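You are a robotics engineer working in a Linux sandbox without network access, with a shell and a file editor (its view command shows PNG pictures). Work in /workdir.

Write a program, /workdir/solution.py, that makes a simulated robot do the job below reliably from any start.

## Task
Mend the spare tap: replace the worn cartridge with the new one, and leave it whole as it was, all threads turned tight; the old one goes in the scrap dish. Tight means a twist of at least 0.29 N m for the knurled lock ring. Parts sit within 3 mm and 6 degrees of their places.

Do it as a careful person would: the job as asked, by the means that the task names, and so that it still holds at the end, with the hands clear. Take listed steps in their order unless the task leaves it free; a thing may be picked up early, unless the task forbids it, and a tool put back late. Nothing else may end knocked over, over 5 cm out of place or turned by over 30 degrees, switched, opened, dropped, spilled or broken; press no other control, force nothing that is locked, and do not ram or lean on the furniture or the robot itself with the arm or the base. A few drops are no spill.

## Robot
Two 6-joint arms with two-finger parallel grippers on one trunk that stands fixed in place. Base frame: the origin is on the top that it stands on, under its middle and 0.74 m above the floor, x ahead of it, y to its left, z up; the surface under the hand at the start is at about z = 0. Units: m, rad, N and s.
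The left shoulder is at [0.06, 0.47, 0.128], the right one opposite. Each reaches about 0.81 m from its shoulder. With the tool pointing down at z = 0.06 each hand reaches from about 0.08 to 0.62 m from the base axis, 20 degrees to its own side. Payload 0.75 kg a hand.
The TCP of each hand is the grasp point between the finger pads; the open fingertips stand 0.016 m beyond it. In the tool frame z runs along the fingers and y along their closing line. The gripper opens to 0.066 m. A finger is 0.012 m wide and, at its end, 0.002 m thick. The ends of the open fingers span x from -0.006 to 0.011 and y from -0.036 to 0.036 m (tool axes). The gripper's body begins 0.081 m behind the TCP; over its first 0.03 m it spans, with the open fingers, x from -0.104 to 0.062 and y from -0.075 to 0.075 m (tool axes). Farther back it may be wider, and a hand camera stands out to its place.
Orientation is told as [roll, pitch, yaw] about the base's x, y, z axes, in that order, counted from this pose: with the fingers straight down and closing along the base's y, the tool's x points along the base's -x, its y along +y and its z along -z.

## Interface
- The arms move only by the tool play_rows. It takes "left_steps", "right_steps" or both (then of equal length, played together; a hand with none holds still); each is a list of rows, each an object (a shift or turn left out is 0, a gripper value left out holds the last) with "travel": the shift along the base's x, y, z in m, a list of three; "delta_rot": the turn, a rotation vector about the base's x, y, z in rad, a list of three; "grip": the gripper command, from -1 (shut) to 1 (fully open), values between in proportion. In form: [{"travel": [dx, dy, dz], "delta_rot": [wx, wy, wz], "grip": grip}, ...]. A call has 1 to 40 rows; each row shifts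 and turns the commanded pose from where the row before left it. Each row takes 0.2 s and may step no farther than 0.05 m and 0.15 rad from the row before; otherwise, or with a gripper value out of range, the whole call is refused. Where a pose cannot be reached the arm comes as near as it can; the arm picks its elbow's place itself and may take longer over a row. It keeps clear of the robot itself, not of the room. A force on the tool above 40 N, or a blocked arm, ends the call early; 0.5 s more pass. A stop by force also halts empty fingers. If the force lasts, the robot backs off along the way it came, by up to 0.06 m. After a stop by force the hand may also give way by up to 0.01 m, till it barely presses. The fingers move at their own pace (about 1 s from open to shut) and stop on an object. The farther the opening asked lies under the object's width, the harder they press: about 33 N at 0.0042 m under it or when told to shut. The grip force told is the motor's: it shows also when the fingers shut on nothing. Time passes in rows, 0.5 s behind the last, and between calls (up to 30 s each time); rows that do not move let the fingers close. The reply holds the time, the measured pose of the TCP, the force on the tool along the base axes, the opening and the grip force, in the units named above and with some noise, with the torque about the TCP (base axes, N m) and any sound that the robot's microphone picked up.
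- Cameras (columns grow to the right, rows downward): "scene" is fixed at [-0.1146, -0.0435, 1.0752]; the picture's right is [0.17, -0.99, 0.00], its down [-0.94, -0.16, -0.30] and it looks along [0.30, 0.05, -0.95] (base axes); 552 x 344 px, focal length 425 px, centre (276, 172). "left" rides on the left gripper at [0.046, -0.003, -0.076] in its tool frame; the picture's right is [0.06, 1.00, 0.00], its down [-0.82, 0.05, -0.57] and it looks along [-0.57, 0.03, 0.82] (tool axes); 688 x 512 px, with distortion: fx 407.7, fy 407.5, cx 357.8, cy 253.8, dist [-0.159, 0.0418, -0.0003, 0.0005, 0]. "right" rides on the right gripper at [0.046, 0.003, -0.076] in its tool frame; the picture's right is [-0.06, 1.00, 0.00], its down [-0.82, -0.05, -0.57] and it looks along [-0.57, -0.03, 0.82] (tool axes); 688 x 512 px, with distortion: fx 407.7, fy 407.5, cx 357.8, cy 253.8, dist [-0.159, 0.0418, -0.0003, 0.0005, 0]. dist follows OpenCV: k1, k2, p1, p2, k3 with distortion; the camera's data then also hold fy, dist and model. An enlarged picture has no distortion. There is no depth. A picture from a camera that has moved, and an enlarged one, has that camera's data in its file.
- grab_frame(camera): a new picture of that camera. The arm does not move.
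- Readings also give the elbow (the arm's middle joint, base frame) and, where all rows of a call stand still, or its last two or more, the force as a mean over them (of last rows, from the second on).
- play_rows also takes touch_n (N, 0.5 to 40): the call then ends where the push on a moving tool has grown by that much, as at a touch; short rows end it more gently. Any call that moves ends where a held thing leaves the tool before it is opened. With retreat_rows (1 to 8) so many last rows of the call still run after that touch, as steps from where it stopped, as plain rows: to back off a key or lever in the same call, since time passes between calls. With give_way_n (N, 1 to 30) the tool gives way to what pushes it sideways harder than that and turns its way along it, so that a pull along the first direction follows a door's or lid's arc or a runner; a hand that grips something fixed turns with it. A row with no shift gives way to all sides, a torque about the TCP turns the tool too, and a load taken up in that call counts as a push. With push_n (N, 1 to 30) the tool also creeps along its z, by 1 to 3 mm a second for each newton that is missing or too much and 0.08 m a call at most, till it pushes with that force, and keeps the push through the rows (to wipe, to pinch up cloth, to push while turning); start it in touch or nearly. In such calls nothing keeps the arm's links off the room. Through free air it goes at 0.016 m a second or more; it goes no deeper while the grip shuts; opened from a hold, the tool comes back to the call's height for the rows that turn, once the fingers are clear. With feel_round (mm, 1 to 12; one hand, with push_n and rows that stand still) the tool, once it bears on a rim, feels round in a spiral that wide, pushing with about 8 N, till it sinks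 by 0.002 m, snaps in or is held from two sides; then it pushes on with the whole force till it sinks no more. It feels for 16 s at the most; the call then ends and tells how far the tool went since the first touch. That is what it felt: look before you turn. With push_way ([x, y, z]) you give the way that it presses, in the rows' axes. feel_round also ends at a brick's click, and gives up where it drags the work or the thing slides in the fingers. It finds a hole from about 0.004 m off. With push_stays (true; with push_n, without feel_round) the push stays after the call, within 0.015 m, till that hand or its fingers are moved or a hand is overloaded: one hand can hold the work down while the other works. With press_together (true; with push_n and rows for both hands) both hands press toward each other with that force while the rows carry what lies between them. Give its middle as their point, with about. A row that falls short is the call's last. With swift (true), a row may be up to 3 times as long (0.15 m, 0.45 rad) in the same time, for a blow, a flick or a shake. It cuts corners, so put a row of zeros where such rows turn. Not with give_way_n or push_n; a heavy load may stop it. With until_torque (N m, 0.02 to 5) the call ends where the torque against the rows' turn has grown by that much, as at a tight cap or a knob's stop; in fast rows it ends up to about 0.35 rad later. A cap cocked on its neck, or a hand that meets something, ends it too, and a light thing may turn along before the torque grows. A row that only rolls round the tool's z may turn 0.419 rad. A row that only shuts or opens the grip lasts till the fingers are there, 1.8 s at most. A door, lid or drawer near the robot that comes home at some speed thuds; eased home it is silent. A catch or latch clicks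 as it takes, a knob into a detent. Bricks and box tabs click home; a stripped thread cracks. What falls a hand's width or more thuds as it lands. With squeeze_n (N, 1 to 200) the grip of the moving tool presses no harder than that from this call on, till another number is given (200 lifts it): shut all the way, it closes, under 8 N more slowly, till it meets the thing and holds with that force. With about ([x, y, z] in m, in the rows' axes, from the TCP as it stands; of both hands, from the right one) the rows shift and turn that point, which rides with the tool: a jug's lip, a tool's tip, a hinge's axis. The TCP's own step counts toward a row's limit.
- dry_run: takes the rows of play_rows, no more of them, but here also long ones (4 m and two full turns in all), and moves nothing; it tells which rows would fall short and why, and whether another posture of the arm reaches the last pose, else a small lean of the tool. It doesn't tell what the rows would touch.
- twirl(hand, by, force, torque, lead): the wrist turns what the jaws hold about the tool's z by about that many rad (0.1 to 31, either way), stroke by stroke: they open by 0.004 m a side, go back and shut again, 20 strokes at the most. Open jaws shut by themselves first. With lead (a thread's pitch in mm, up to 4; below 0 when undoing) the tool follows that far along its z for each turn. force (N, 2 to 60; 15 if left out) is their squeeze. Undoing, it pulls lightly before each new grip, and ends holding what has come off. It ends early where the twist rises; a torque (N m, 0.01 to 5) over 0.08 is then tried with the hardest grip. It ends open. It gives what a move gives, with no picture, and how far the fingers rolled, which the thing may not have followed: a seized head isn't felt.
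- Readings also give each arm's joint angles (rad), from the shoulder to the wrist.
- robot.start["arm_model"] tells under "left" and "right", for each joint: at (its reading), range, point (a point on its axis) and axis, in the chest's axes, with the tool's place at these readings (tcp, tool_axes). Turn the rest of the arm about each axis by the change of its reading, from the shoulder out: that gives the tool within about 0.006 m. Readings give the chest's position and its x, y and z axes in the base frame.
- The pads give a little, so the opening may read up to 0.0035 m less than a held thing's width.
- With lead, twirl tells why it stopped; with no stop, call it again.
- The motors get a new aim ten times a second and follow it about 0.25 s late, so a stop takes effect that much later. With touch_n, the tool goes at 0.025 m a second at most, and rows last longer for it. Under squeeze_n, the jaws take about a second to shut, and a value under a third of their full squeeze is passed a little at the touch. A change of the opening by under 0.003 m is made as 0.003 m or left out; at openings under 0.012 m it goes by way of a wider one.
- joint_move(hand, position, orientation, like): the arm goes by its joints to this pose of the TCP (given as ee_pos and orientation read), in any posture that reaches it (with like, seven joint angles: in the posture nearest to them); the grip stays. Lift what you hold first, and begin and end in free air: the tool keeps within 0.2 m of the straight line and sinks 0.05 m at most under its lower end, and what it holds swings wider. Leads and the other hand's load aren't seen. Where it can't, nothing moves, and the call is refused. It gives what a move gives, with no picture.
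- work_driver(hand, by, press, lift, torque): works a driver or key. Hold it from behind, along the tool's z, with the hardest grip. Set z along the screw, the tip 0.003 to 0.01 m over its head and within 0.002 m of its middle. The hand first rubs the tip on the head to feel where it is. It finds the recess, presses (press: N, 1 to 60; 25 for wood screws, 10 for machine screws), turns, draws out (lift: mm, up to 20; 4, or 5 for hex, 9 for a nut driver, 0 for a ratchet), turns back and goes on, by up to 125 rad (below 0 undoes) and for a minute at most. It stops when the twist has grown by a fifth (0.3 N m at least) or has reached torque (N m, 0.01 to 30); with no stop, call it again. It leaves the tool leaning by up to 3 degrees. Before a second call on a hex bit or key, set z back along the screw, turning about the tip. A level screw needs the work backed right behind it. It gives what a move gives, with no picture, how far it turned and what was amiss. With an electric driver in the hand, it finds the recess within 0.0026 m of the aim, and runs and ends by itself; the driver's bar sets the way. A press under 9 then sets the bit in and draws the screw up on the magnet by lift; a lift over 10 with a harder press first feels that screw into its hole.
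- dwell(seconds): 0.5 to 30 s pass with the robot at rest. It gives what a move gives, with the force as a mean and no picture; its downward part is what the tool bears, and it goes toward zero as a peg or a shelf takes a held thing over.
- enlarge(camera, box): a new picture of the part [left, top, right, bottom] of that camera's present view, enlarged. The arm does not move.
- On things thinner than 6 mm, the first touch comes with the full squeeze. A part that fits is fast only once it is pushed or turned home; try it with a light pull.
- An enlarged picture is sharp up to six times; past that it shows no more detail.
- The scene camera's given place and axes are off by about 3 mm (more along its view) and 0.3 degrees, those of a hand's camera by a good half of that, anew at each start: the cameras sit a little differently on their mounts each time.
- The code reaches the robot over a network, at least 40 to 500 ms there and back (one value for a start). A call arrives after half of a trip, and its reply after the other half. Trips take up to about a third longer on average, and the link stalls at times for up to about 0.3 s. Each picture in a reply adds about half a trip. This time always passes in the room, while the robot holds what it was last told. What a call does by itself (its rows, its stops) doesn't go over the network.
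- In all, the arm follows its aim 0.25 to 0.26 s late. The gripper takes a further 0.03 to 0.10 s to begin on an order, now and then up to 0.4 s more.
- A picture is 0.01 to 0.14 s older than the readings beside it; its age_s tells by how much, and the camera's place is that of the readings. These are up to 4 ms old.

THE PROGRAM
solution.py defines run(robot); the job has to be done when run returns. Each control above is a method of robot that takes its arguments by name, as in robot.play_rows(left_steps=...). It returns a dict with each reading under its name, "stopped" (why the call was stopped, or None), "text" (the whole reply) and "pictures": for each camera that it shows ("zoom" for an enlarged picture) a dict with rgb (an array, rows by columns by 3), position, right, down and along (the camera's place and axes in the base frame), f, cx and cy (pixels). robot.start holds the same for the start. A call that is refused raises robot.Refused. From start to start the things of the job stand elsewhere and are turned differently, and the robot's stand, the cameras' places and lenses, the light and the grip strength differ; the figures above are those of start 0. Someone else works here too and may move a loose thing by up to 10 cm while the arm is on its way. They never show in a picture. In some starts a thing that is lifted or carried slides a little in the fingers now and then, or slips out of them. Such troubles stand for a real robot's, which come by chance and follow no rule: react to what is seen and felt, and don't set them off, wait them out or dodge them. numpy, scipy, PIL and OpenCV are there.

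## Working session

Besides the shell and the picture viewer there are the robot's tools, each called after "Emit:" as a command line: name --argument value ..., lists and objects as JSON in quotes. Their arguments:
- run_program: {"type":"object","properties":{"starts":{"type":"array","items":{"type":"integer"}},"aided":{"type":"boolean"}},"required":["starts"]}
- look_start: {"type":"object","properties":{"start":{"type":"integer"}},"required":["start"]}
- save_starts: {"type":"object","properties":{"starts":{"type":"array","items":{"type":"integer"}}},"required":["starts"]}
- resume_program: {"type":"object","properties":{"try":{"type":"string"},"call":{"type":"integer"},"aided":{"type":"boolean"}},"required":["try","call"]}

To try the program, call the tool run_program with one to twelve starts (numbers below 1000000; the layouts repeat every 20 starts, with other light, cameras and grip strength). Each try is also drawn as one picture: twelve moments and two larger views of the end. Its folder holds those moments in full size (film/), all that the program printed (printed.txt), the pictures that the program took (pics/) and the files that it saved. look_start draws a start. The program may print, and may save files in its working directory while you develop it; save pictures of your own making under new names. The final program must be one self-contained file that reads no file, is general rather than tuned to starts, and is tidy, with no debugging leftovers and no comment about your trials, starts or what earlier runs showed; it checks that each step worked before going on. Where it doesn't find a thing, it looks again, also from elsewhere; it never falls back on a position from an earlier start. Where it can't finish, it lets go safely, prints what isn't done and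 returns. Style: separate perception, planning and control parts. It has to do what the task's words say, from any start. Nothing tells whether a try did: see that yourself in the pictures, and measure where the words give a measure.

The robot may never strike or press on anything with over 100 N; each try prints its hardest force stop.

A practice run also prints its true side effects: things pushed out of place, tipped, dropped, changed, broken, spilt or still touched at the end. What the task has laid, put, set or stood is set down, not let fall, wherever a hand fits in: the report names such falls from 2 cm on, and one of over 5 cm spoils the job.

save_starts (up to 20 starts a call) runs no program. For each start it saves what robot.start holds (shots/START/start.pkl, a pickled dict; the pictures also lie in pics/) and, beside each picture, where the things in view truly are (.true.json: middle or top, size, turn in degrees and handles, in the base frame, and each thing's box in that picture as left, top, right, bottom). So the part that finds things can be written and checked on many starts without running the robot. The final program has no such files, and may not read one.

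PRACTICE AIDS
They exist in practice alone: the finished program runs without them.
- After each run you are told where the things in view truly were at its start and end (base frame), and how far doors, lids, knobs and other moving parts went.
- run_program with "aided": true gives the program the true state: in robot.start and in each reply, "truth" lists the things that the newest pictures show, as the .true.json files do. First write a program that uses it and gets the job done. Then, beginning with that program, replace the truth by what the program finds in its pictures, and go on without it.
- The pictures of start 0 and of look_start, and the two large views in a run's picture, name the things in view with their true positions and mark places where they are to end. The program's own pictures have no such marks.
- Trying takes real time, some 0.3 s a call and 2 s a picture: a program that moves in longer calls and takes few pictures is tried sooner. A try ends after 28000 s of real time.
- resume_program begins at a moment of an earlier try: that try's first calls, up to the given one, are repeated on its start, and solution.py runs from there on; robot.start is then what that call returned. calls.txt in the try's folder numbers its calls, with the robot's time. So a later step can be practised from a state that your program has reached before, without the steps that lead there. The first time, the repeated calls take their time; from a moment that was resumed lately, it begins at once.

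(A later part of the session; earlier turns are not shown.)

```bash
cd /workdir && cat src/40_arm.py src/41_hand.py src/30_calib.py
```

```text
# =============================================================================
# Control: arms and hands
# =============================================================================

class Link:
    """The calls to the robot, its latest readings and the sounds that it has heard."""

    def __init__(self, robot):
        self.robot = robot
        self.state = dict(robot.start)
        self.sounds = ""
        self.side = None    # of the arm that moved last

    def call(self, name, **arguments):
        try:
            reply = getattr(self.robot, name)(**arguments)
        except self.robot.Refused as refusal:
            raise Setback(f"the robot refuses: {refusal}") from refusal
        self.state.update(reply)
        self.sounds += f" {reply.get('heard') or ''}"
        return reply

    def picture(self, camera):
        return Picture(self.call("grab_frame", camera=camera)["pictures"][camera])


class Arm:
    """Moves one arm along paths of joint readings, making up for sag and friction joint by joint."""

    def __init__(self, link, side):
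        self.link, self.side = link, side
        self.chain = Chain(link.state, side)
        self.aim = self.pose
        self.bias = np.zeros(6)
        self.stopped = self.adrift = False

    def reading(self, name):
        return self.link.state[f"{self.side}_{name}"]

    @property
    def pose(self):
        axes = Rotation.from_euler("xyz", self.reading("orientation")).as_matrix() @ FINGERS_DOWN
        return Pose(np.array(self.reading("ee_pos")), axes)

    @property
    def q(self):
        """The joint angles, sharpened by the finer reading of the tool's place."""
        q = np.array(self.reading("joint angles"))[JOINTS]
        pose, jacobian = self.chain.forward(q)
        weights = np.array([5.0, 5.0, 5.0, 1.0, 1.0, 1.0])
        system = np.vstack([jacobian * weights[:, None], np.eye(6)])
        return q + np.linalg.lstsq(system, np.r_[pose.twist_to(self.pose) * weights, np.zeros(6)], rcond=None)[0]

    @property
    def opening(self):
        return self.reading("gripper_width")

    @property
    def twist(self):
        """The torque on the tool about the upright, counter-clockwise from above."""
        return self.reading("ft_torque")[2]

    def is_easy(self, q):
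        """Whether the elbow keeps off the room's wall, and the wrist is not so straight that it would whirl."""
        return (self.side == "right" or -levers(q)[0] * np.sin(q[0]) < ELBOW_ROOM) and q[4] > 12 * DEG

    def lead(self, q, way):
        """How far the aim must lie beyond q for joints that move in the given ways (-1 to 1)."""
        upper, fore = levers(q)
        sag = np.array([0, -0.062 * upper - 0.045 * fore, -0.028 * fore, 0, 0, 0])
        friction = np.array([0.002, 0.005 + 0.03 * (upper + fore), 0.0075, 0.003, 0.0043, 0.002])
        return sag + friction * way + self.bias

    def rows_through(self, aims):
        """The rows that send the motors through the given joint aims."""
        rows = []
        for q in aims:
            pose = self.chain.forward(np.r_[min(q[0], SWING_LIMIT), q[1:]])[0]
            twist = self.aim.twist_to(pose)
            stride = 0.049 if q[0] < SWING_LIMIT - 0.007 else 0.013
            parts = int(max(np.linalg.norm(twist[:3]) / stride, np.linalg.norm(twist[3:]) / 0.149)) + 1
            rows += parts * [{"travel": list(twist[:3] / parts), "delta_rot": list(twist[3:] / parts)}]
            self.aim = pose
        return rows

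    def grip_rows(self, opening):
        """The rows that take all strain off the arm and then work the fingers."""
        if opening is None or abs(opening - self.opening) < 2 * MM:
            return []
        q = self.q
        return self.rows_through([q + self.lead(q, 0)]) + [{"grip": 2 * opening / FULL_OPENING - 1}]

    def play(self, rows, **options):
        self.link.side = self.side
        for first in range(0, len(rows), 40):
            reply = self.link.call("play_rows", **{f"{self.side}_steps": rows[first:first + 40]}, **options)
            self.stopped = bool(reply["stopped"]) or "out of reach" in reply["text"]
            if self.stopped:
                self.aim, self.adrift = self.chain.forward(self.q + self.lead(self.q, 0))[0], True
                break

    def jump(self, pose):
        """Goes by the joints through free air to a pose of the robot's frame."""
        angles = Rotation.from_matrix(pose.R @ FINGERS_DOWN).as_euler("xyz")
        self.link.call("joint_move", hand=self.side, position=list(pose.p), orientation=list(angles),
                       like=self.reading("joint angles"))
        self.aim, self.adrift = pose, False

    def regain_aim(self):
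        """After a stop the commanded pose is known only roughly; in free air this sets it anew."""
        if self.adrift:
            q = self.q + self.lead(self.q, 0)
            with contextlib.suppress(Setback):
                self.jump(self.chain.forward(np.r_[min(q[0], SWING_LIMIT), q[1:]])[0])

    def shut(self, squeeze):
        self.play(self.grip_rows(0.0), squeeze_n=squeeze)

    def follow(self, path, opening=None, free=True, push=None, **options):
        """Sets the opening and goes along a path. In free air it learns its bias; push is a force to end with."""
        previous, way, aims = self.q, np.zeros(6), []
        for q in path:
            change = q - previous
            way = np.clip(way * (way * change > 0) + change / 0.002, -1, 1)
            if not aims:
                aims.append(previous + self.lead(previous, way))
            aims.append(q + self.lead(q, way))
            previous = q
        if push is None:
            aims += [aims[-1], previous + self.lead(previous, 0)]
        else:
            torques = self.chain.forward(previous)[1][:3].T @ push
            pressing = previous + self.lead(previous, np.clip(torques / 0.5, -1, 1)) + torques / STIFFNESS
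            aims += list(np.linspace(aims[-1], pressing, int(np.linalg.norm(push) / 4) + 2)[1:]) + [pressing]
        self.play(self.grip_rows(opening) + self.rows_through(aims), **options)
        if free and not self.adrift:
            miss = previous - self.q
            self.bias += np.where(abs(miss) > 0.008, 0.8, 0.4) * miss * abs(way)

    def roll(self, angle, step=0.4, opening=None, **options):
        """Sets the opening and turns the wrist alone, counter-clockwise from above."""
        rows = self.grip_rows(opening)
        count, axis = int(abs(angle) / step) + 1, -self.aim.R[:, 2]
        self.aim = self.aim.moved(np.r_[np.zeros(3), axis * angle])
        self.play(rows + count * [{"delta_rot": list(axis * angle / count)}], **options)


def eased(length, speed, last):
    """The shares of a way at which rows end, so that they shrink from speed to last."""
    shares, done = [], 0.0
    while done < length or not shares:
        done = min(length, done + min(speed, max(0.55 * (length - done), last)))
        shares.append(done / length if length else 1.0)
    return shares


class Hand:
    """An arm with its camera, worked in true poses of the bench frame."""

    def __init__(self, arm, bench):
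        self.arm = arm
        self.calibration = Calibration(arm.chain, bench)
        self.sign = 1 if arm.side == "left" else -1
        self.facing = -self.sign * np.pi / 2    # the yaw at which its camera looks at the tap
        self.mount = None
        self.fitted = False
        self.grip = None    # on the part that it carries

    @property
    def pose(self):
        return self.calibration.true_pose(self.arm.q)

    def unwound(self, pose):
        """A pose's yaw, counted from the middle of the wrist's range."""
        return wrap(pose.yaw + self.sign * 65 * DEG)

    def between(self, start, goal, share):
        turning = self.unwound(goal) - self.unwound(start)
        return start.moved(start.twist_to(goal.turned(-turning)) * share).turned(turning * share)

    def path(self, goals, speed):
        """Joint readings along straight lines through the goals, slowing at each; None if out of reach."""
        start, q, path = self.pose, self.arm.q, []
        for goal in goals:
            turning = self.unwound(goal) - self.unwound(start)
            turning = abs(turning) + start.angle_to(goal.turned(-turning))
            length = max(np.linalg.norm(goal.p - start.p), turning * max(speed / 0.14, 0.08))
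            for share in eased(length, speed, 1.2 * MM if goal is goals[-1] else 8 * MM):
                q = self.calibration.joints_for(self.between(start, goal, share), q)
                if q is None:
                    return None
                path.append(q)
            start = goal
        return path

    def can_be_at(self, pose):
        """Whether a pose is within reach at all; a quick check."""
        q = self.arm.q
        for share in (0.5, 1.0):
            q = None if q is None else self.calibration.joints_for(self.between(self.pose, pose, share), q)
        return q is not None and self.arm.is_easy(q) and self.calibration.true_pose(q).angle_to(pose) < 6 * DEG

    def reaches(self, *goals):
        """Whether the way through the goals can be gone in easy postures."""
        path = self.path(goals, 0.1)
        return path is not None and all(map(self.arm.is_easy, path[len(path) // 8:]))

    def move(self, *goals, speed=35 * MM, **options):
        """Goes through the goals at speed, which is the way of one row."""
        path = self.path(goals, speed)
        if path is None:
            raise Setback(f"the {self.arm.side} arm cannot reach a pose")
        self.arm.follow(path, **options)
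        if self.arm.stopped:
            raise Setback(f"the {self.arm.side} hand was stopped on its way")

    def settle(self, goal, within=1.2 * MM):
        """Goes to goal through free air and corrects till the tool is there."""
        for _ in range(3):
            error = self.pose.twist_to(goal)
            if np.linalg.norm(error[:3] * [1, 1, 0.6]) < within and np.linalg.norm(error[3:]) < 1.5 * DEG:
                return
            self.move(goal, speed=10 * MM)

    def lower(self, goal, wriggles):
        """Goes straight down to goal in short steps, wriggling past what catches; gives the way that is left."""
        give = (self.arm.chain.forward(self.arm.q)[1][2] ** 2 / STIFFNESS).sum()
        step, wriggles = np.clip(12 * give, 5 * MM, 10 * MM), list(wriggles)
        while True:
            height = self.pose.p[2]
            aim = goal.raised_to(max(goal.p[2], height - step))
            self.move(aim, speed=4 * MM, free=False)
            left, stalled = self.pose.p[2] - goal.p[2], self.pose.p[2] > height - 1.5 * MM
            if (aim.p[2] <= goal.p[2] and left < 3 * MM) or (stalled and not wriggles):
                return left
            if stalled:
                aim, size = goal.raised_to(self.pose.p[2] - 3 * MM), wriggles.pop(0)
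                shifts = Edges.circle(size, 0, 8).points
                self.move(*(aim.shifted(shift).turned(shift[0] / (30 * MM)) for shift in shifts), aim, free=False)

    def look(self, things):
        """Takes a picture, brings the calibration up to date, and gives the picture at its true pose."""
        picture = self.arm.link.picture(self.arm.side)
        mount = self.arm.pose.inverse() @ picture.pose
        if self.mount is None and self.arm.opening > FULL_OPENING - 2 * MM:
            self.mount = fit_mount(picture.at(mount), self.arm.opening)
        mount = self.mount or mount
        picture.mask = finger_mask(picture.at(mount), self.arm.opening)
        steep = -self.pose.R[2] @ GAZE > STEEP - 0.05
        self.fitted = steep and self.calibration.update(picture, self.arm.q, mount, things)
        return picture.at(self.pose @ mount)


# =============================================================================
# Perception: where the hands truly are
# =============================================================================

class Calibration:
    """Where a tool truly is in the bench frame, from its joint readings.

    A Kalman filter over joint offsets, joint flex, the bench's place, the tool's
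    offset and the stand's place on the board; each picture of the bench updates it.
    """
    FLEX, BENCH, TOOL, STAND = slice(6, 9), slice(9, 15), slice(15, 18), slice(18, 21)
    SPREAD = np.r_[[0.035] * 6, [0.03] * 3, [0.008] * 3, [0.006] * 3, [0.001] * 3, 0.002, 0.002, 0.01]
    WANDER = np.r_[[0.006] * 3, [0.012] * 3]    # of the bench's place, per metre of travel
    JITTER = np.r_[[0.0003] * 3, [0.001] * 3]
    CREEP = np.array([0.0004, 0.0004, 0.001])

    def __init__(self, chain, bench):
        self.chain, self.to_bench = chain, bench.inverse()
        self.state = np.zeros(len(self.SPREAD))
        self.covariance = np.diag(self.SPREAD ** 2)
        self.seen_from = None

    @property
    def stand(self):
        return stand_pose(self.state[self.STAND])

    def true_pose(self, q, state=None):
        state = self.state if state is None else state
        upper, fore = levers(q)
        shoulder, elbow, wrist = state[self.FLEX] * [upper + fore - 0.4, fore - 0.25, upper - 0.1]
        pose = self.to_bench @ self.chain.forward(q + state[:6] + [0, shoulder, elbow, 0, wrist, 0])[0]
        return pose.shifted(pose.R @ state[self.TOOL]).moved(state[self.BENCH])

    def joints_for(self, goal, q):
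        """The joint readings near q at which the tool truly is at goal, or None.

        Where the first joint would swing too far, the tool leans a little instead.
        """
        weights = np.array([1, 1, 1, 0.005, 0.005, 0.005])
        for _ in range(40):
            error = self.true_pose(q).twist_to(goal)
            jacobian = np.kron(np.eye(2), self.to_bench.R) @ self.chain.forward(q)[1]
            step = np.linalg.solve(jacobian.T @ jacobian + 1e-7 * np.eye(6), jacobian.T @ error)
            room = SWING_LIMIT - 0.002 - q[0]
            if step[0] > room:
                rest = weights * (error - room * jacobian[:, 0])
                step = np.r_[room, np.linalg.lstsq(weights[:, None] * jacobian[:, 1:], rest, rcond=None)[0]]
            q = q + step / max(1.0, abs(step).max() / 0.3)
            if abs(step).max() < 1e-4:
                inside = (q > self.chain.limits[:, 0] + 0.03) & (q < self.chain.limits[:, 1] - 0.03)
                return q if inside.all() and np.linalg.norm(error[3:]) < 0.3 else None
        return None

    def expect(self, q, mount, doubt):
        """The camera's expected pose, the Jacobian of a camera fit by the state, and the state's covariance."""
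        camera = self.true_pose(q) @ mount
        steps = np.eye(len(self.state))
        jacobian = np.array([camera.twist_to(self.true_pose(q, self.state + 1e-5 * s) @ mount) for s in steps]).T / 1e-5
        way = 0.0 if self.seen_from is None else np.linalg.norm(camera.p - self.seen_from)
        covariance = self.covariance.copy()
        covariance[self.BENCH, self.BENCH] += np.diag((self.WANDER * min(way, 0.15)) ** 2 + (doubt * self.JITTER) ** 2)
        covariance[self.STAND, self.STAND] += np.diag((doubt * self.CREEP) ** 2)
        return camera, np.vstack([jacobian, steps[self.STAND]]), covariance

    def update(self, picture, q, mount, things):
        """Fits the picture to the bench and learns from it; tells whether it fitted.

        A picture that does not fit is tried again on the notion that board or stand were pushed.
        """
        for doubt, least in ((1, 0.55), (20, 0.65)):
            camera, jacobian, covariance = self.expect(q, mount, doubt)
            spread = jacobian @ covariance @ jacobian.T
            fit = fit_camera(picture.at(camera), self.state[self.STAND], spread, things)
            if fit.inliers >= 25 and fit.share >= least:
                break
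        else:
            return False
        gain = covariance @ jacobian.T @ np.linalg.inv(spread)
        after = np.linalg.inv(np.linalg.inv(spread) + fit.information)
        self.covariance = covariance - gain @ (spread - after) @ gain.T
        self.state = self.state + gain @ fit.change
        left = (self.true_pose(q) @ mount).twist_to(camera.moved(fit.change[:6]))
        self.state[self.BENCH] += np.linalg.solve(jacobian[:6, self.BENCH], left)
        self.seen_from = camera.p
        return True
```

```bash
cd /workdir && ls runs | tail -8; ls runs/046_start500 runs/046_start500/film; cat runs/046_start500/notes.txt | cut -c1-220 | head -90; cat dev/topple.py; cat dev/harness.py
```

```text
045_start503
045_start506
045_start511
045_start514
046_start500
046_start501
046_start506
046_start511
runs/046_start500:
calls.txt
cases.pkl
film
film.png
log.pkl
notes.txt
pics
printed.txt
solution.py
start.pkl

runs/046_start500/film:
00_0s.png
01_20s.png
02_43s.png
03_65s.png
04_84s.png
05_104s.png
06_126s.png
07_150s.png
08_185s.png
09_210s.png
10_261s.png
11_310s.png
  look 4 r at [  21 -330  194] 214 0.96 inn [-0.6 -4.7  1.1] st [ 0.3  1.  -0. ]
    standing new cartridge 0.89 100 [  45.6 -183.4    8. ] err [ 0.6  1.6 -1.5] 1.4
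    standing scrap dish 0.99 76 [ -55.6 -274.8    8. ] err [-0.6  0.2 -1.5] 0.1
  look 6 r at [   1 -219  209] 220 0.94 inn [1.5 1.  0.2] st [ 0.1  0.8 -0.1]
== topple 0 (call 6)
  look 8 r at [  45 -184  106] 82 1.02 inn [-0.2 -0.7 -1.2] st [ 0.1  1.  -0.1]
    near new cartridge 0.88 100 [  44.8 -184.7    8.3] err [-0.2  0.3 -1.2] -1.0
  pick 8 r new cartridge w9 cost 0 [  45 -185   83] yaw 119 pitch -0 roll -0
== recover 0 (call 15)
DROP dir 225.05772266230272
  look 17 r at [ -29 -272  171] 191 0.98 inn [-0.9 -0.   0.3] st [ 0.1  1.1 -0. ]
    fallen new cartridge 0.75 100 [  34.5 -205.7   26.4] err [ 7.5 36.3 36.9] 0.3 truetilt 90 1s
  look 19 r at [  21 -325  192] 229 0.97 inn [ 1.1  0.3 -0.2] st [ 0.4  1.6 -0.1]
    fallen new cartridge 0.67 198 [  34.3 -205.7   26.7] err [ 7.3 36.3 37.2] 0.4 truetilt 90 2s
  look 22 r at [  19 -264   78] 34 0.97 inn [ 0.3  0.7 -0.3] st [ 0.4  1.6 -0.1]
    Wnear scrap dish 0.87 51 [ -55.7 -275.5    8.8] err [-0.7 -0.5 -0.7] -0.1
    near new cartridge 0.68 100 [  34.4 -206.3   26.7] err [ 7.4 35.7 37.2] 0.4 truetilt 90
  ODDpick 22 r new cartridge w36 cost 50 [  30 -228   33] yaw -101 pitch -41 roll -5
  MOVED 23 scrap dish [11. 14. 33.] 7.0
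  MOVED 24 scrap dish [0. 0. 0.] 1.0
Trying again: the fingers do not get round the part.
  MOVED 25 scrap dish [ -6. -17. -33.] -2.0
  look 27 r at [  18 -266   73] 31 0.97 inn [-0.1  0.3  0.1] st [ 0.4  1.6 -0.1]
    Wnear scrap dish 0.87 61 [ -51.  -278.6    8.8] err [-1.  -0.6 -0.7] -0.3
    near new cartridge 0.74 99 [  34.8 -206.2   26.6] err [ 7.8 35.8 37.1] -0.2 truetilt 90
  ODDpick 27 r new cartridge w36 cost 50 [  30 -228   33] yaw -101 pitch -41 roll -5
  MOVED 29 scrap dish [12. 14. 34.] 8.0
  MOVED 30 scrap dish [1. 1. 2.] -1.0
Trying again: the fingers do not get round the part.
  MOVED 31 scrap dish [-14. -17. -36.] -4.0
  look 33 r at [  12 -283   70] NOFIT 24 0.69 inn [0. 0. 0.] st [ 0.4  1.6 -0.1]
    near new cartridge 0.64 85 [  34.8 -206.    26.5] err [ 7.8 36.  37. ] 0.2 truetilt 90
  ODDpick 33 r new cartridge w19 cost 71 [  24 -258   33] yaw -101 pitch -31 roll -5
  MOVED 37 scrap dish [0. 1. 0.] 1.0
  MOVED 38 scrap dish [-3. -1.  1.] 0.0
  ODDplacing 41 [  48 -179   61] yaw 30 pitch 60 roll -0 tilt 0 0.4s
  look 43 r at [  46 -182  102] NOFIT 24 0.69 inn [0. 0. 0.] st [ 0.4  1.6 -0.1]
    held new cartridge 0.58 74 [  52.  -178.9   49.8] err [-0.   0.1  0.3] 23.2 slide [ 0.1  0.3  0.2  0.1 -0.   0.2]
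  ODDplacing 43 [  48 -179   61] yaw 30 pitch 60 roll -0 tilt 0 0.3s
    lower True calls 46-48 miss [ 0.2  0.   1.6 -0.  -0.3  0.1] F [-0. -4. -0.]
  look 51 r at [  53 -170  111] 52 1.04 inn [0.2 0.2 0.4] st [ 0.3  1.5 -0.1]
    near new cartridge 0.76 101 [  56.  -173.9    9.1] err [ 0.   1.1 -0.4] 2.2
  look 53 r at [  56 -173  111] 57 0.88 inn [-0.2  0.  -0.1] st [ 0.1  1.4 -0.1]
    near new cartridge 0.90 100 [  56.3 -173.8    9. ] err [ 0.3  1.2 -0.5] -0.9
DROP end tilt 0 call 53
== topple 1 (call 53)
  look 54 r at [  56 -172  111] 57 0.88 inn [-0.   0.   0.1] st [ 0.   1.4 -0. ]
    near new cartridge 0.90 100 [  56.3 -173.8    8.9] err [ 0.3  1.2 -0.6] -0.9
  pick 54 r new cartridge w9 cost 0 [  56 -174   83] yaw 81 pitch -0 roll -0
== recover 1 (call 61)
DROP dir 245.6892360702115
  look 63 r at [ -31 -270  171] 188 0.97 inn [ 0.  -0.7  0.4] st [ 0.2  1.6 -0. ]
    fallen new cartridge 0.70 86 [  51.3 -197.2   26.1] err [ 5.3 37.8 36.6] 0.5 truetilt 90 1s
  look 65 r at [  21 -324  190] 228 0.97 inn [ 0.3 -0.3  0.1] st [ 0.5  1.5 -0. ]
    fallen new cartridge 0.67 186 [  51.1 -197.1   25.4] err [ 5.1 37.9 35.9] 0.8 truetilt 90 2s
  look 67 r at [  38 -244   80] 48 0.98 inn [0.1 0.1 0. ] st [ 0.4  1.5 -0.1]
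    near new cartridge 0.55 100 [  51.2 -197.6   26.1] err [ 5.2 37.4 36.6] -0.6 truetilt 90
    standing new cartridge 0.13 100 [  44.4 -236.3    5.9] err [-1.6 -1.3 16.4] 69.3 truetilt 90
  ODDpick 67 r new cartridge w19 cost 225 [  44 -245   34] yaw 82 pitch 1 roll 7
  ODDplacing 72 [  55 -185   37] yaw 90 pitch 0 roll -0 tilt 90 0.4s
  look 74 r at [  54 -186   84] NOFIT 19 0.86 inn [0. 0. 0.] st [ 0.4  1.5 -0.1]
    held new cartridge 0.46 55 [  54.1 -138.4   75.2] err [ 0.1 37.6 36.7] 2.1 truetilt 88 slide [-0.  -0.3 -1.1 -0.1  0.2  0. ]
  ODDplacing 74 [  55 -185   37] yaw 90 pitch 0 roll -0 tilt 90 0.4s
    lower True calls 78-80 miss [ 0.3 -0.9  0.5 -0.1 -0.  -0.1] F [-1.  0. -1.]
  look 83 r at [  -1 -220  211] 219 0.94 inn [-0.1  0.   0.2] st [ 0.3  1.2 -0. ]
    fallen new cartridge 0.76 100 [  55.8 -138.8   26.3] err [ 0.8 37.2 37.8] 0.5 truetilt 90 1s
  look 85 r at [ -29 -268  171] 190 0.96 inn [ 0.3 -0.3 -0.2] st [ 0.4  1.3 -0. ]
    fallen new cartridge 0.71 148 [  55.8 -139.1   26.7] err [ 0.8 36.9 38.2] 0.5 truetilt 90 2s
  look 87 r at [ -50 -171  200] 172 1.00 inn [0.2 0.5 0.4] st [ 0.2  1.1 -0. ]
    fallen new cartridge 0.75 248 [  55.9 -139.1   26.9] err [ 0.9 36.9 38.4] 0.1 truetilt 90 4s
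  look 89 r at [  24 -236  114] 60 1.00 inn [-0.8  0.7 -0.2] st [ 0.2  1.2 -0. ]
    near new cartridge 0.73 99 [  55.9 -138.9   26.8] err [ 0.9 37.1 38.3] 0.1 truetilt 90
  ODDpick 89 r new cartridge w36 cost 50 [  54 -161   33] yaw -90 pitch -41 roll -20
  ODDplacing 93 [  49 -203   31] yaw 30 pitch 50 roll -0 tilt 0 0.4s
  look 95 r at [  46 -205   76] NOFIT 60 1.00 inn [0. 0. 0.] st [ 0.2  1.2 -0. ]
    held new cartridge 0.72 78 [  52.2 -201.1   55.2] err [0.2 0.9 0.7] 55.2 truetilt 2 slide [-0.6  0.  -0.2 -0.1 -0.5 -0.1]
  ODDplacing 95 [  49 -203   30] yaw 30 pitch 50 roll -0 tilt 1 0.3s
    lower True calls 97-99 miss [ 0.7 -0.2  2.1  0.1 -0.6 -0.1] F [-1. -3. -0.]
  look 102 r at [  55 -201  110] 111 1.02 inn [-0.1 -0.5 -0.5] st [ 0.2  1.3 -0. ]
    near new cartridge 0.67 100 [  57.  -198.7    9.3] err [ 0.   0.3 -0.2] -7.6
  look 104 r at [  52 -204  112] 30 1.00 inn [0.4 0.  0.2] st [ 0.2  1.3 -0. ]
    near new cartridge 0.84 101 [  57.4 -198.8    9.5] err [ 0.4  0.2 -0. ] -1.7
DROP end tilt 0 call 104
== DONE (call 104, t 309)
def main(robot):
    link=Link(robot); job=Job(link,*find_hands(link)); rng=np.random.default_rng(int(abs(robot.start['pictures']['scene']['rgb'].astype(int)).sum()))
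    h=job.right; job.do(job.get_ready,h,NEW,DISH); home=job.places[NEW]
    def step(): return job.transfer(job.hand_for(NEW),NEW,lambda:home,stands)
    for k in range(2):
        print('== topple',k,f'(call {SPY.n})')
        def take():
            job.pick(h,job.approach(h,NEW)); return True
        job.do(take)
        pl=job.planner()
        for _ in range(200):
            a=rng.uniform(2.0,4.8) if k==0 else rng.uniform(0,7); d=np.array([np.cos(a),np.sin(a),0])
            place=Pose(mm(rng.uniform(25,50),rng.uniform(-200,-170),27),turn(np.cross(UP,d)*50*DEG)@turn(rng.uniform(0,7)*UP))
            tool=h.grip.tool_for(place)
            if pl.allows(h,replace(h.grip,opening=50*MM),place,pl.relief().grown(8*MM)) and pl.relief().depth(place.apply(NEW_SHAPE.points))<0: break
        with contextlib.suppress(Setback):
            job.travel(h,job.planner().above(tool,h.grip)); h.move(tool,speed=8*MM)
        h.grip=None; job.rise(h,opening=50*MM)
        print('== recover',k,f'(call {SPY.n})'); print('DROP dir',np.degrees(a))
        job.do(step); t=SPY.truth['new cartridge']; print('DROP end tilt',t['tilt'],'call',SPY.n)
    print(f'== DONE (call {SPY.n}, t {SPY.t:.0f})')
# ---- development only
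import pickle, os, time
np.set_printoptions(precision=1,suppress=True,linewidth=200)
TN={'handle':'tap handle','cover dome':'cover dome','heat limit ring':'heat limit ring','lock ring':'knurled lock ring','thrust ring':'thrust ring','worn cartridge':'worn cartridge','new cartridge':'new cartridge','scrap dish':'scrap dish'}
S6=np.r_[[1000]*3,[57.3]*3]
class Spy:
    def __init__(s,robot,n0=0):
        s.robot=robot; s.start=robot.start; s.log=[]; s.n=n0; s.truth={}; s.fresh=set(); s.t=0
        s.take(robot.start)
    def take(s,r):
        if r.get('pictures'): s.fresh=set()
        for t in r.get('truth',[]):
            if 'size' in t and 'centre' in t:
                o=s.truth.get(t['name']); s.truth[t['name']]=t; s.fresh.add(t['name'])
                if o and t['name'] in('tap stand','tap parts board','scrap dish','tap leaflet','washing basket') and (np.linalg.norm(np.subtract(o['centre'],t['centre']))>0.0015 or o['yaw']!=t['yaw']): print('  MOVED',s.n,t['name'],np.subtract(t['centre'],o['centre'])*1000,t['yaw']-o['yaw'])
    def __getattr__(s,name):
        f=getattr(s.robot,name)
        if name=='Refused': return f
        def g(**kw):
            r=f(**kw); s.n+=1; s.t=r.get('t',s.t)
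            d={k:v for k,v in r.items() if k!='pictures'}
            d['pictures']={c:{k:v for k,v in p.items() if k!='rgb'} for c,p in r.get('pictures',{}).items()}
            s.log.append((s.n,name,kw,d)); s.take(r)
            if r.get('stopped'): print('  !',s.n,r['stopped'][:150])
            if r.get('heard'): print('  ~',s.n,r['heard'])
            for k in r:
                if 'short' in k or 'reach' in k or 'leant' in k: print('  SHORT',s.n,k,str(r[k])[:200])
            return r
        return g
def P(pose): return f"{pose.p*1000} yaw {np.degrees(pose.yaw):.1f} tilt {np.degrees(pose.R[:2,2])}"
def show(h,tag=''):
    a=h.arm; print('   ',SPY.n,tag,P(h.pose),'F',np.round(a.reading('wrist_force')),'T',a.twist,'w %.1f'%(a.opening*1000),a.reading('finger_force'))
def truth_of(part):
    t=SPY.truth.get(TN[part.name])
    if t is None or t['name'] not in SPY.fresh: return None,0
    c=np.array(t['centre'])-TRUE0; yaw=np.radians(t['yaw']+90)
    if part is HANDLE: return upright([c[0]+0.033*np.cos(yaw),c[1]+0.033*np.sin(yaw),c[2]-0.0158],yaw),t['tilt']
    return upright([c[0],c[1],c[2]-t['size'][2]/2],yaw),t['tilt']
def versus(part,pose):
    t,tilt=truth_of(part)
    if t is None: return ''
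    if pose is None: return f'TRUE {P(t)[:-12]} tilt {tilt}'
    d=t.twist_to(pose)*S6
    return f"err {d[:3]}"+(f" {np.degrees(wrap(pose.yaw-t.yaw,part.shape.period)):.1f}" if part.shape.period else f" (yaw {np.degrees(t.yaw):.0f})")+(f' truetilt {tilt}' if tilt>1 else '')
def around(owner,name):
    def deco(fn):
        if owner is None: old=globals()[name]; globals()[name]=lambda *a,**k: fn(old,*a,**k)
        else: old=getattr(owner,name); setattr(owner,name,lambda *a,**k: fn(old,*a,**k))
    return deco
BYSHAPE={p.shape:p for p in (HANDLE,DOME,LIMIT,LOCK,WASHER,WORN,NEW,DISH)}
LAST={}
@around(None,'fit_camera')
def _(f,*a):
    r=f(*a); LAST['fit']=r; return r
@around(Hand,'look')
def _(f,h,things):
    pre=h.pose; pic=f(h,things); r=LAST['fit']; d=pre.twist_to(h.pose)*S6; LAST['pic']=pic; LAST['mount']=(flat(h.mount),h.arm.opening,h.arm.side)
    print(f"  look {SPY.n} {h.arm.side[0]} at {np.round(h.pose.p*1000).astype(int)} {'' if h.fitted else 'NOFIT '}{r.inliers} {r.share:.2f} inn {d[:3]} st {h.calibration.state[18:]*[1000,1000,57]}"+('' if h.mount else ' NOMOUNT')); return pic
def _finder(name):
    @around(None,name)
    def _(f,picture,shape,*a):
        t0=time.process_time(); s=f(picture,shape,*a); p=BYSHAPE[shape]; extra=''
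        if name=='find_held' and s.pose is not None: extra=f" slide {a[1].twist_to(a[0].inverse()@s.pose)*S6}"
        import sys as _s; w=_s._getframe(2).f_code.co_name=='watch'
        if not(w and s.merit(0.8)<0.4): print(f"    {'W' if w else ''}{name[5:]} {p} {s.share:.2f} {s.views*100:.0f} {'' if s.pose is None else s.pose.p*1000} {versus(p,s.pose)}{extra}"+(f' {time.process_time()-t0:.0f}s' if time.process_time()-t0>1 else '')); LAST['s']=s
        if HOOK: HOOK(name,picture,shape,a,s)
        if name=='find_fallen': picture=picture[-1]; a=a[1:]
        CASES.append(dict(n=SPY.n,kind=name,part=p.name,cam=(picture.pose.p,picture.pose.R),mount=LAST.get('mount'),args=flat(a),found=flat(s.pose),share=s.share,views=s.views,truth=SPY.truth.get(TN[p.name]) if TN[p.name] in SPY.fresh else None,origin=TRUE0))
        return s
HOOK=None; CASES=[]
def flat(a):
    if isinstance(a,Pose): return ('pose',a.p,a.R)
    if isinstance(a,Shape): return ('shape',BYSHAPE[a].name if a in BYSHAPE else 'tap')
    if isinstance(a,(list,tuple)): return [flat(x) for x in a]
    return a
for _n in ('find_near','find_standing','find_held','find_fallen'): _finder(_n)
@around(Hand,'lower')
def _(f,h,goal,*a):
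    n=SPY.n; r=f(h,goal,*a); print(f"    lower {r<0.003} calls {n}-{SPY.n} miss {goal.twist_to(h.pose)*S6} F {np.round(h.arm.reading('wrist_force'))}"); return r
@around(Worker,'pull')
def _(f,w,h,forces):
    n=SPY.n; r=f(w,h,forces); print(f"    pull {r} x{SPY.n-n} w {h.arm.opening*1000:.1f} grip {h.arm.reading('finger_force')}"); return r
@around(Arm,'roll')
def _(f,a,angle,*b,**k):
    q=a.q[5]; f(a,angle,*b,**k)
    if k.get('opening') is None: print(f" [{SPY.n}: {np.degrees(a.q[5]-q):.0f} T{a.twist} w{a.opening*1000:.1f}]",end='')
    else: print()
@around(Arm,'follow')
def _(f,a,path,**k):
    f(a,path,**k)
    if k.get('push') is not None and k['push'][2]<-10: print(f"    push {SPY.n} {k['push'][2]} F {np.round(a.reading('wrist_force'))} miss {(a.pose.p-a.chain.forward(path[-1])[0].p)*1000}")
def TP(t):
    d=-t.R[2]; return f"{np.round(t.p*1000).astype(int)} yaw {np.degrees(t.yaw):.0f} pitch {np.degrees(np.arctan2(d[0],d[2])):.0f} roll {np.degrees(np.arcsin(d[1])):.0f}"
@around(Worker,'pick')
def _(f,w,h,g):
    print(f"  {'ODD' if g.cost>=USUAL else ''}pick {SPY.n} {h.arm.side[0]} {g.part} w{g.width*1000:.0f} cost {g.cost:.0f} {TP(g.tool_for(w.places[g.part]))}"); f(w,h,g)
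@around(Planner,'placing')
def _(f,pl,h,wanted):
    t0=time.process_time(); r=f(pl,h,wanted); odd=np.linalg.norm(r.p-wanted.p)>1e-6
    print(f"  {'ODD' if odd else ''}placing {SPY.n} {TP(h.grip.tool_for(r))} tilt {np.degrees(r.tilt):.0f} {time.process_time()-t0:.1f}s"); return r
class _Pk(pickle.Pickler):
    def persistent_id(s,o):
        if isinstance(o,Spy): return 'spy'
        if isinstance(o,Part): return 'p:'+o.name
        if isinstance(o,type) and globals().get(o.__name__) is o and o.__module__==Pose.__module__: return 'c:'+o.__name__
class _Un(pickle.Unpickler):
    def persistent_load(s,i): return SPY if i=='spy' else globals()[i[2:]] if i[0]=='c' else {p.name:p for p in BYSHAPE.values()}[i[2:]]
def checkpoint(obj,name):
    obj.link.state['pictures']={}; obj=copy.copy(obj); obj.picture=None
    with open(f'cp_{name}.pkl','wb') as f: _Pk(f).dump((SPY.n,obj,TRUE0,SPY.truth))
def restore(path):
    global TRUE0
    SPY.n,obj,TRUE0,SPY.truth=_Un(open(path,'rb')).load()
    return obj
def do_steps(job,first=0,last=99):
    for i,(name,*step) in enumerate(job.steps()):
        if first<=i<last:
            if SAVE: checkpoint(job,i)
            print(f'== {i} {name} (call {SPY.n}, t {SPY.t:.0f})'); job.do(*step)
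    print(f'== DONE (call {SPY.n}, t {SPY.t:.0f})')
    for k in TN.values():
        t=SPY.truth.get(k)
        if t: print('   end',k,(np.array(t['centre'])-TRUE0)*1000,t['yaw'],t['tilt'],np.array(t['foot_top_z'])*1000)
SAVE=True
def begin(robot):
    global SPY,TRUE0
    SPY=Spy(robot); TRUE0=np.zeros(3)
    if 'cover dome' in SPY.truth: TRUE0=np.array(SPY.truth['cover dome']['centre'])*[1,1,0]
    elif 'tap handle' in SPY.truth: TRUE0=np.array(SPY.truth['tap handle']['centre'])*[1,1,0]+[0.033,0,0]
    return SPY
def run(robot):
    import sys,traceback; sys.stdout=open('notes.txt','w',buffering=1)
    begin(robot); pickle.dump({k:v for k,v in robot.start.items() if k!='pictures'},open('start.pkl','wb'))
    try: main(SPY)
    except Exception: print(traceback.format_exc())
    finally: pickle.dump(SPY.log,open('log.pkl','wb')); pickle.dump(CASES,open('cases.pkl','wb'))
```

```bash
cd /workdir && ls runs/046_start500/pics | head -30; ls runs/046_start501/pics | head -30; cat runs/046_start501/notes.txt | cut -c1-200 | tail -30
```

```text
000_left.json
000_left.png
000_right.json
000_right.png
000_scene.json
000_scene.png
005_right.json
005_right.png
008_right.json
008_right.png
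010_right.json
010_right.png
023_right.json
023_right.png
026_right.json
026_right.png
030_right.json
030_right.png
037_right.json
037_right.png
046_right.json
046_right.png
060_right.json
060_right.png
071_right.json
071_right.png
073_right.json
073_right.png
074_right.json
074_right.png
000_left.json
000_left.png
000_right.json
000_right.png
000_scene.json
000_scene.png
005_right.json
005_right.png
008_right.json
008_right.png
011_right.json
011_right.png
023_right.json
023_right.png
026_right.json
026_right.png
030_right.json
030_right.png
033_right.json
033_right.png
036_right.json
036_right.png
039_right.json
039_right.png
043_left.json
043_left.png
046_left.json
046_left.png
049_left.json
049_left.png
  look 32 l at [ -1 221 211] 205 0.87 inn [-1.6  0.6  1. ] st [-0.4 -1.4 -0. ]
    fallen new cartridge 0.34 462 [  32.9 -225.3   31.4] err [ 1.9  1.7 26.9] 38.4 truetilt 60 13s
  look 34 l at [  1 110 215] 180 0.83 inn [0.7 0.2 0.6] st [-0.4 -1.  -0. ]
    fallen new cartridge 0.35 480 [  32.7 -225.5   32. ] err [ 1.7  1.5 27.5] 39.0 truetilt 60 14s
  look 36 l at [-51 170 201] 174 0.97 inn [-0.1  0.1 -0. ] st [-0.5 -1.  -0. ]
    fallen new cartridge 0.35 487 [  32.7 -225.5   31.9] err [ 1.7  1.5 27.4] 39.0 truetilt 60 15s
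  look 38 l at [-29 271 168] 198 0.95 inn [ 0.5  0.3 -0.8] st [-0.5 -1.  -0. ]
    fallen new cartridge 0.35 487 [  32.7 -225.5   31.9] err [ 1.7  1.5 27.4] 39.0 truetilt 60 17s
  look 40 l at [112 400 170] 157 0.93 inn [ 1.  -0.8 -0.1] st [-0.4 -1.4 -0. ]
    fallen new cartridge 0.34 481 [  32.4 -226.6   33.5] err [ 1.4  0.4 29. ] 38.6 truetilt 60 18s
Traceback (most recent call last):
  File "solution.py", line 2240, in run
    try: main(SPY)
         ~~~~^^^^^
  File "solution.py", line 2262, in main
    job.do(step); t=SPY.truth['new cartridge']; print('DROP end tilt',t['tilt'],'call',SPY.n)
    ~~~~~~^^^^^^
  File "solution.py", line 2078, in do
    if step(*arguments):
       ~~~~^^^^^^^^^^^^
  File "solution.py", line 2246, in step
    def step(): return job.transfer(job.hand_for(NEW),NEW,lambda:home,stands)
                                    ~~~~~~~~~~~~^^^^^
  File "solution.py", line 1749, in hand_for
    self.search(usual, part)
    ~~~~~~~~~~~^^^^^^^^^^^^^
  File "solution.py", line 1740, in search
    raise Failure(f"the {part} is not to be found")
<run_path>.Failure: the new cartridge is not to be found
```

View /workdir/runs/046_start500/pics/026_right.png

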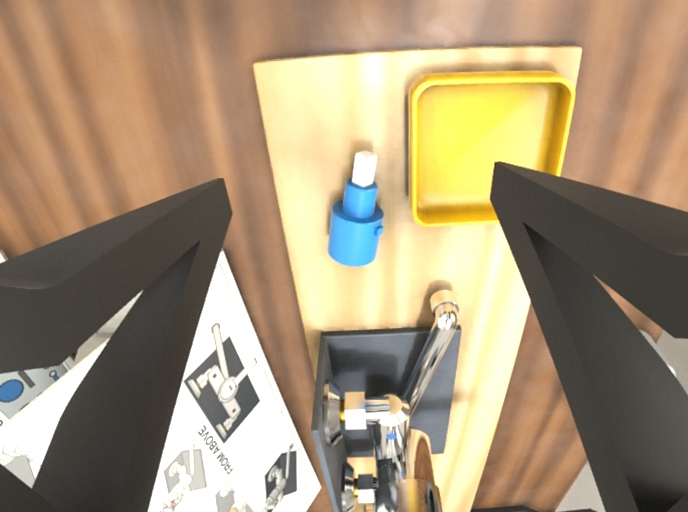

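View /workdir/runs/046_start501/pics/023_right.png

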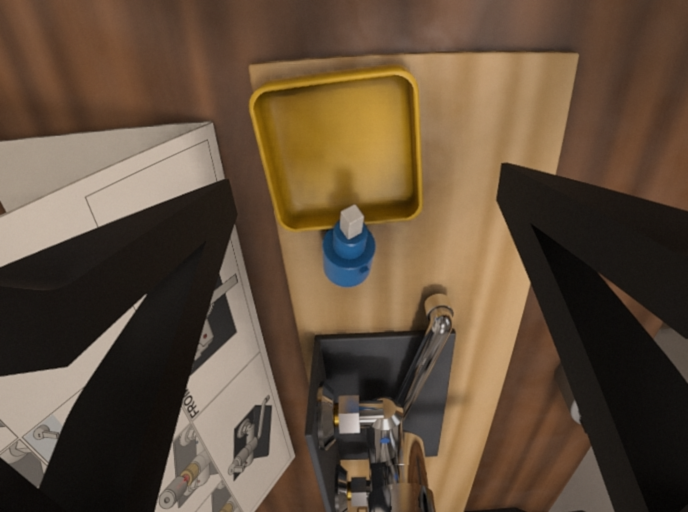

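```bash
cd /workdir && cat dev/cases.py dev/lib.py dev/ed.py; ls dev; sed -n 1,60p dev/sim.py; cat dev/s3.py
```

```text
exec(open('/workdir/dev/lib.py').read())
PARTS={p.name:p for p in (HANDLE,DOME,LIMIT,LOCK,WASHER,WORN,NEW,DISH)}
def unflat(a):
    if isinstance(a,tuple) and len(a) and isinstance(a[0],str): return Pose(a[1],a[2]) if a[0]=='pose' else TAP_SHAPE if a[1]=='tap' else PARTS[a[1]].shape
    if isinstance(a,list):
        return tuple(unflat(x) for x in a) if len(a)==2 and isinstance(a[0],tuple) and a[0][0]=='shape' else [unflat(x) for x in a]
    return a
def truth_pose(name,t,origin):
    if t is None: return None
    c=np.array(t['centre'])-origin; yaw=np.radians(t['yaw']+90)
    if name=='handle': return upright([c[0]+0.033*np.cos(yaw),c[1]+0.033*np.sin(yaw),c[2]-0.0158],yaw)
    return upright([c[0],c[1],c[2]-t['size'][2]/2],yaw)
def load_cases(pat):
    for d in sorted(glob.glob('/workdir/runs/'+pat+'*')):
        if not os.path.exists(d+'/cases.pkl'): continue
        log=pickle.load(open(d+'/log.pkl','rb')); grabs=[n for n,name,*_ in log if name=='grab_frame']
        files=[f for f in sorted(glob.glob(d+'/pics/*.png')) if not os.path.basename(f).startswith('000')]
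        files=files[len(files)-len(grabs):]
        for c in pickle.load(open(d+'/cases.pkl','rb')):
            if c['n'] not in grabs: continue
            c['file']=files[grabs.index(c['n'])]; c['run']=os.path.basename(d); yield c
def case_pic(c):
    p=loadpic(c['file']); m,opening,side=c['mount']
    if m is not None: p.mask=finger_mask(p.at(unflat(m)),opening)
    return p.at(Pose(*c['cam']))
def overlay(p,shape,pose,others=[],size=130,zoom=3):
    im=bgr(p); u=p.project(pose.apply(shape.points.mean(0))); x0,y0=np.clip(u-size,0,p.size-2*size).astype(int)
    im=cv2.resize(im[y0:y0+2*size,x0:x0+2*size],None,fx=zoom,fy=zoom,interpolation=cv2.INTER_CUBIC)
    e=shape.seen(p,pose,others).placed(pose); px,nr=p.normals(e.points,e.tangents,e.outward); off,st=find_edges(p.rgb,px,nr,2)
    ok=(st>10)&(abs(off)<1)
    draw(im,(px[ok]-[x0,y0]+.5)*zoom-.5,(0,255,0)); draw(im,(px[~ok]-[x0,y0]+.5)*zoom-.5,(255,0,255)); return im
import glob,json,pickle,os,sys,time
for _f in sorted(glob.glob('/workdir/'+os.environ.get('SRC','src')+'/[0-8]*.py')): exec(compile(open(_f).read(),_f,'exec'))
np.set_printoptions(precision=2,suppress=True,linewidth=200)
def loadpic(f):
    d=json.load(open(f[:-3]+'json')); d['rgb']=cv2.imread(f)[...,::-1]; return Picture(d)
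def bgr(p): return np.ascontiguousarray(np.clip(p.rgb,0,255).astype(np.uint8)[...,::-1])
def draw(im,uv,col=(0,255,0),r=1):
    for u in np.reshape(uv,(-1,2)):
        if np.isfinite(u).all() and abs(u).max()<4000: cv2.circle(im,(int(u[0]*8+.5),int(u[1]*8+.5)),int(r*8),col,-1,cv2.LINE_AA,3)
def sheet(ims,cols,f='/workdir/pics/z1.png',scale=1):
    ims=[cv2.resize(i,None,fx=scale,fy=scale,interpolation=cv2.INTER_AREA if scale<1 else cv2.INTER_CUBIC) for i in ims]
    H=max(i.shape[0] for i in ims);W=max(i.shape[1] for i in ims)
    ims=[np.pad(i,((0,H-i.shape[0]),(0,W-i.shape[1]),(0,0))) for i in ims]
    while len(ims)%cols: ims.append(ims[0]*0)
    cv2.imwrite(f,np.vstack([np.hstack(ims[i:i+cols]) for i in range(0,len(ims),cols)]))
def loadk(f):
    rgb,p,R,foc,c,d,m,t=pickle.load(open(f,'rb'));pic=Picture.__new__(Picture)
    pic.rgb=rgb.astype(np.float32);pic.size=np.array(rgb.shape[1::-1]);pic.pose=Pose(p,R);pic.focal=foc;pic.centre=c;pic.dist=d;pic.mask=m;pic.truth=t;pic.kept={};return pic
def rawpic(f):
    d=json.load(open(f[:-3]+'json')); d['rgb']=np.ascontiguousarray(cv2.imread(f)[...,::-1]); return d
class Replay:
    """feeds back the recorded replies"""
    class Refused(Exception): pass
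    def __init__(s,run):
        s.dir=d=sorted(glob.glob('/workdir/runs/'+run+'*'))[0]; s.log=pickle.load(open(d+'/log.pkl','rb')); s.i=0
        if os.path.exists(d+'/start.pkl'): s.start=pickle.load(open(d+'/start.pkl','rb'))
        else: s.start=pickle.load(open('/workdir/shots/%d/start.pkl'%(int(d.split('start')[-1])%20),'rb'))
        s.start['pictures']={c:rawpic(d+f'/pics/000_{c}.png') for c in ('scene','left','right')}
        s.files=[f for f in sorted(glob.glob(d+'/pics/*.png')) if not os.path.basename(f).startswith('000')]; s.k=0
    def __getattr__(s,name):
        def g(**kw):
            n,nm,k0,rep=s.log[s.i]; s.i+=1
            if nm!=name: raise SystemExit(f'replay diverged at {n}: {nm} vs {name}')
            rep=dict(rep)
            if name in('grab_frame','enlarge'):
                c,=rep['pictures']; rep['pictures']={c:dict(rep['pictures'][c],rgb=rawpic(s.files[s.k])['rgb'])}; s.k+=1
            return rep
        return g
def sub(f,a,b,n=1):
    f='/workdir/'+('src/' if f[0].isdigit() else '')+f; s=open(f).read(); assert s.count(a)>=1,(f,a); assert n!=1 or s.count(a)==1,('many',f,a); open(f,'w').write(s.replace(a,b))
_res.py
an1.py
an2.py
an3.py
b1.py
b2.py
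ba.pkl
ba.py
ba2.pkl
ba2.py
ba3.py
ba4.py
base0.py
c1.py
c10.py
c11.py
c12.py
c2.py
c3.py
c4.py
c5.py
c6.py
c7.py
c8.py
c9.py
cases.py
d411.py
dims.py
drop.py
e1.py
e10.py
e11.py
e12.py
e13.py
e14.py
e15.py
e16.py
e17.py
e18.py
e2.py
e20.py
e21.py
e3.py
e4.py
e5.py
e6.py
e7.py
e8.py
e9.py
ed.py
ex.py
fing.py
fr.py
full.py
full2.py
g1.py
harness.py
inner.py
kin.py
lg.py
lib.py
lint.py
mk.sh
prof.py
res.sh
rp.py
s1.py
s2.py
s3.py
s4.py
s5.py
show.py
sim.py
sm.py
t1.py
t2.py
t3.py
t4.py
t5.py
t6.py
t7.py
t8.py
top.py
topple.py
tri.py
ts.py
v.py
v2.py
v3.py
views.py
vis0.py
exec(open('/workdir/dev/lib.py').read())
class Fake:
    class Refused(Exception): pass
    def __init__(s,n): s.start=pickle.load(open(f'/workdir/shots/{n}/start.pkl','rb'))
Arm.q=property(lambda a:a._q)
def make(near=False):
    link=Link(Fake(0)); bench=upright((0.173,-0.02,0) if near else (0.223,0.03,0)); hands=[]
    for side in ('left','right'):
        a=Arm(link,side); a._q=np.array(a.reading('joint angles'))[JOINTS]; h=Hand(a,bench); hands.append(h)
        a._q=h.path([lookouts(h)[0]],0.05)[-1]
    job=Job(link,*hands); job.places[NEW]=upright(mm(45,-185,9),30*DEG); job.places[DISH]=upright(mm(-55,-275,9)); return job
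def go(job,h,*goals):
    p=h.path(goals,0.035); assert p is not None,'unreachable'
    Q=np.array(p); h.arm._q=p[-1]
    return f"rows {len(p)} dq {np.degrees(abs(np.diff(Q,axis=0)).max()) if len(p)>1 else 0:.0f} q5 {np.degrees(Q[:,4].min()):.0f} elbow {max(-levers(q)[0]*abs(np.sin(q[0])) for q in p)*1000:.0f}"
def T(t):
    d=-t.R[2]; return f"{np.round(t.p*1000).astype(int)} yaw {np.degrees(t.yaw):.0f} pitch {np.degrees(np.arctan2(d[0],d[2])):.0f} roll {np.degrees(np.arcsin(d[1])):.0f}"
def carry(job,part,wanted,quiet=False):
    t0=time.time(); h=job.hand_for(part); pl=job.planner(); place=job.places[part]; g=pl.best_grip(h,part,place)
    if g is None: print('  NO GRIP',part,f'{time.time()-t0:.1f}s'); return None
    tool=g.tool_for(place); hov=pl.way_out(tool)[-1]; r=pl.route(h,hov); s=go(job,h,*r); go(job,h,tool)
    if not quiet: print(f'  {h.arm.side[0]} pick {part} w{g.width*1000:.0f} cost {g.cost:.0f} at',T(tool),'hover',round(hov.p[2]*1000),len(r),s,f'{time.time()-t0:.1f}s')
    h.grip=g=replace(g,doubt=0.0) if hasattr(g,"doubt") else g; del job.places[part]; pl=job.planner(); go(job,h,pl.above(tool,g)); t0=time.time()
    target=pl.placing(h,wanted); rel=g.tool_for(target); hov=pl.above(rel,g); r=pl.route(h,hov); s=go(job,h,*r); go(job,h,rel)
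    job.note(part,target if stands(target) else settled(part.shape,target)); h.grip=None; way=job.planner().way_out(rel); go(job,h,next(filter(h.can_be_at,reversed(way)),way[-1]))
    if not quiet: print(f'    put',T(rel),'hover',round(hov.p[2]*1000),len(r),s,f'tilt {np.degrees(target.tilt):.0f}->{np.degrees(job.places[part].tilt):.0f} fall {target.apply(part.shape.corners)[:,2].min()*1000-9:.0f}',f'{time.time()-t0:.1f}s')
    return np.linalg.norm(target.p-wanted.p)<1e-6
exec(open('/workdir/dev/sim.py').read())
name=sys.argv[1]; N=int(sys.argv[2]); quiet=len(sys.argv)<4
part={'handle':HANDLE,'dome':DOME,'lock':LOCK,'limit':LIMIT,'washer':WASHER,'worn':WORN,'new':NEW}[name]
rng=np.random.default_rng(1)
for k in range(N):
    near=k%4==3
    job=make(near); order=list(RESTS)+[WORN,NEW]
    for p in order[:order.index(part)]:
        job.places[p]=upright(RESTS[p]) if p in RESTS else upright(mm(-55,-275,13))
    del job.places[part]
    sgn=-1 if part in(WORN,NEW) else 1
    rel=job.planner().relief()
    while True:
        down=part.shape.downs[rng.integers(len(part.shape.downs))]
        ax=turn(rng.uniform(0,7)*UP)@Rotation.align_vectors([-UP],[down])[0].as_matrix()
        xy=mm(rng.uniform(-110,70),sgn*rng.uniform(40,320),0); xy[2]=ground_under(xy)
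        pose=part.shape.on_ground(ax).shifted(xy)
        if rel.depth(pose.apply(part.shape.points))<0.5*MM: break
    if not quiet and str(k) not in sys.argv[3:]: continue
    job.note(part,pose); t0=time.time(); res='LOOP'
    for i in range(5):
        try:
            h=job.hand_for(part)
            wanted=upright(mm(-55,-275,13)) if part is WORN else upright(part.seat*UP)
            r=carry(job,part,wanted,quiet)
        except (Failure,AssertionError) as e: import traceback; res='FAIL '+str(e)+str([f.lineno for f in traceback.extract_tb(e.__traceback__)])+str(np.degrees(h.arm.q))+T(h.pose); break
        if r is None: res='NOGRIP'; break
        if r: res='ok'; break
    print(name,k,'near' if near else '',np.round(xy*1000),np.round(down,1),f'yaw {np.degrees(pose.yaw):.0f}',res,i+1,f'{time.time()-t0:.0f}s',flush=True)
```

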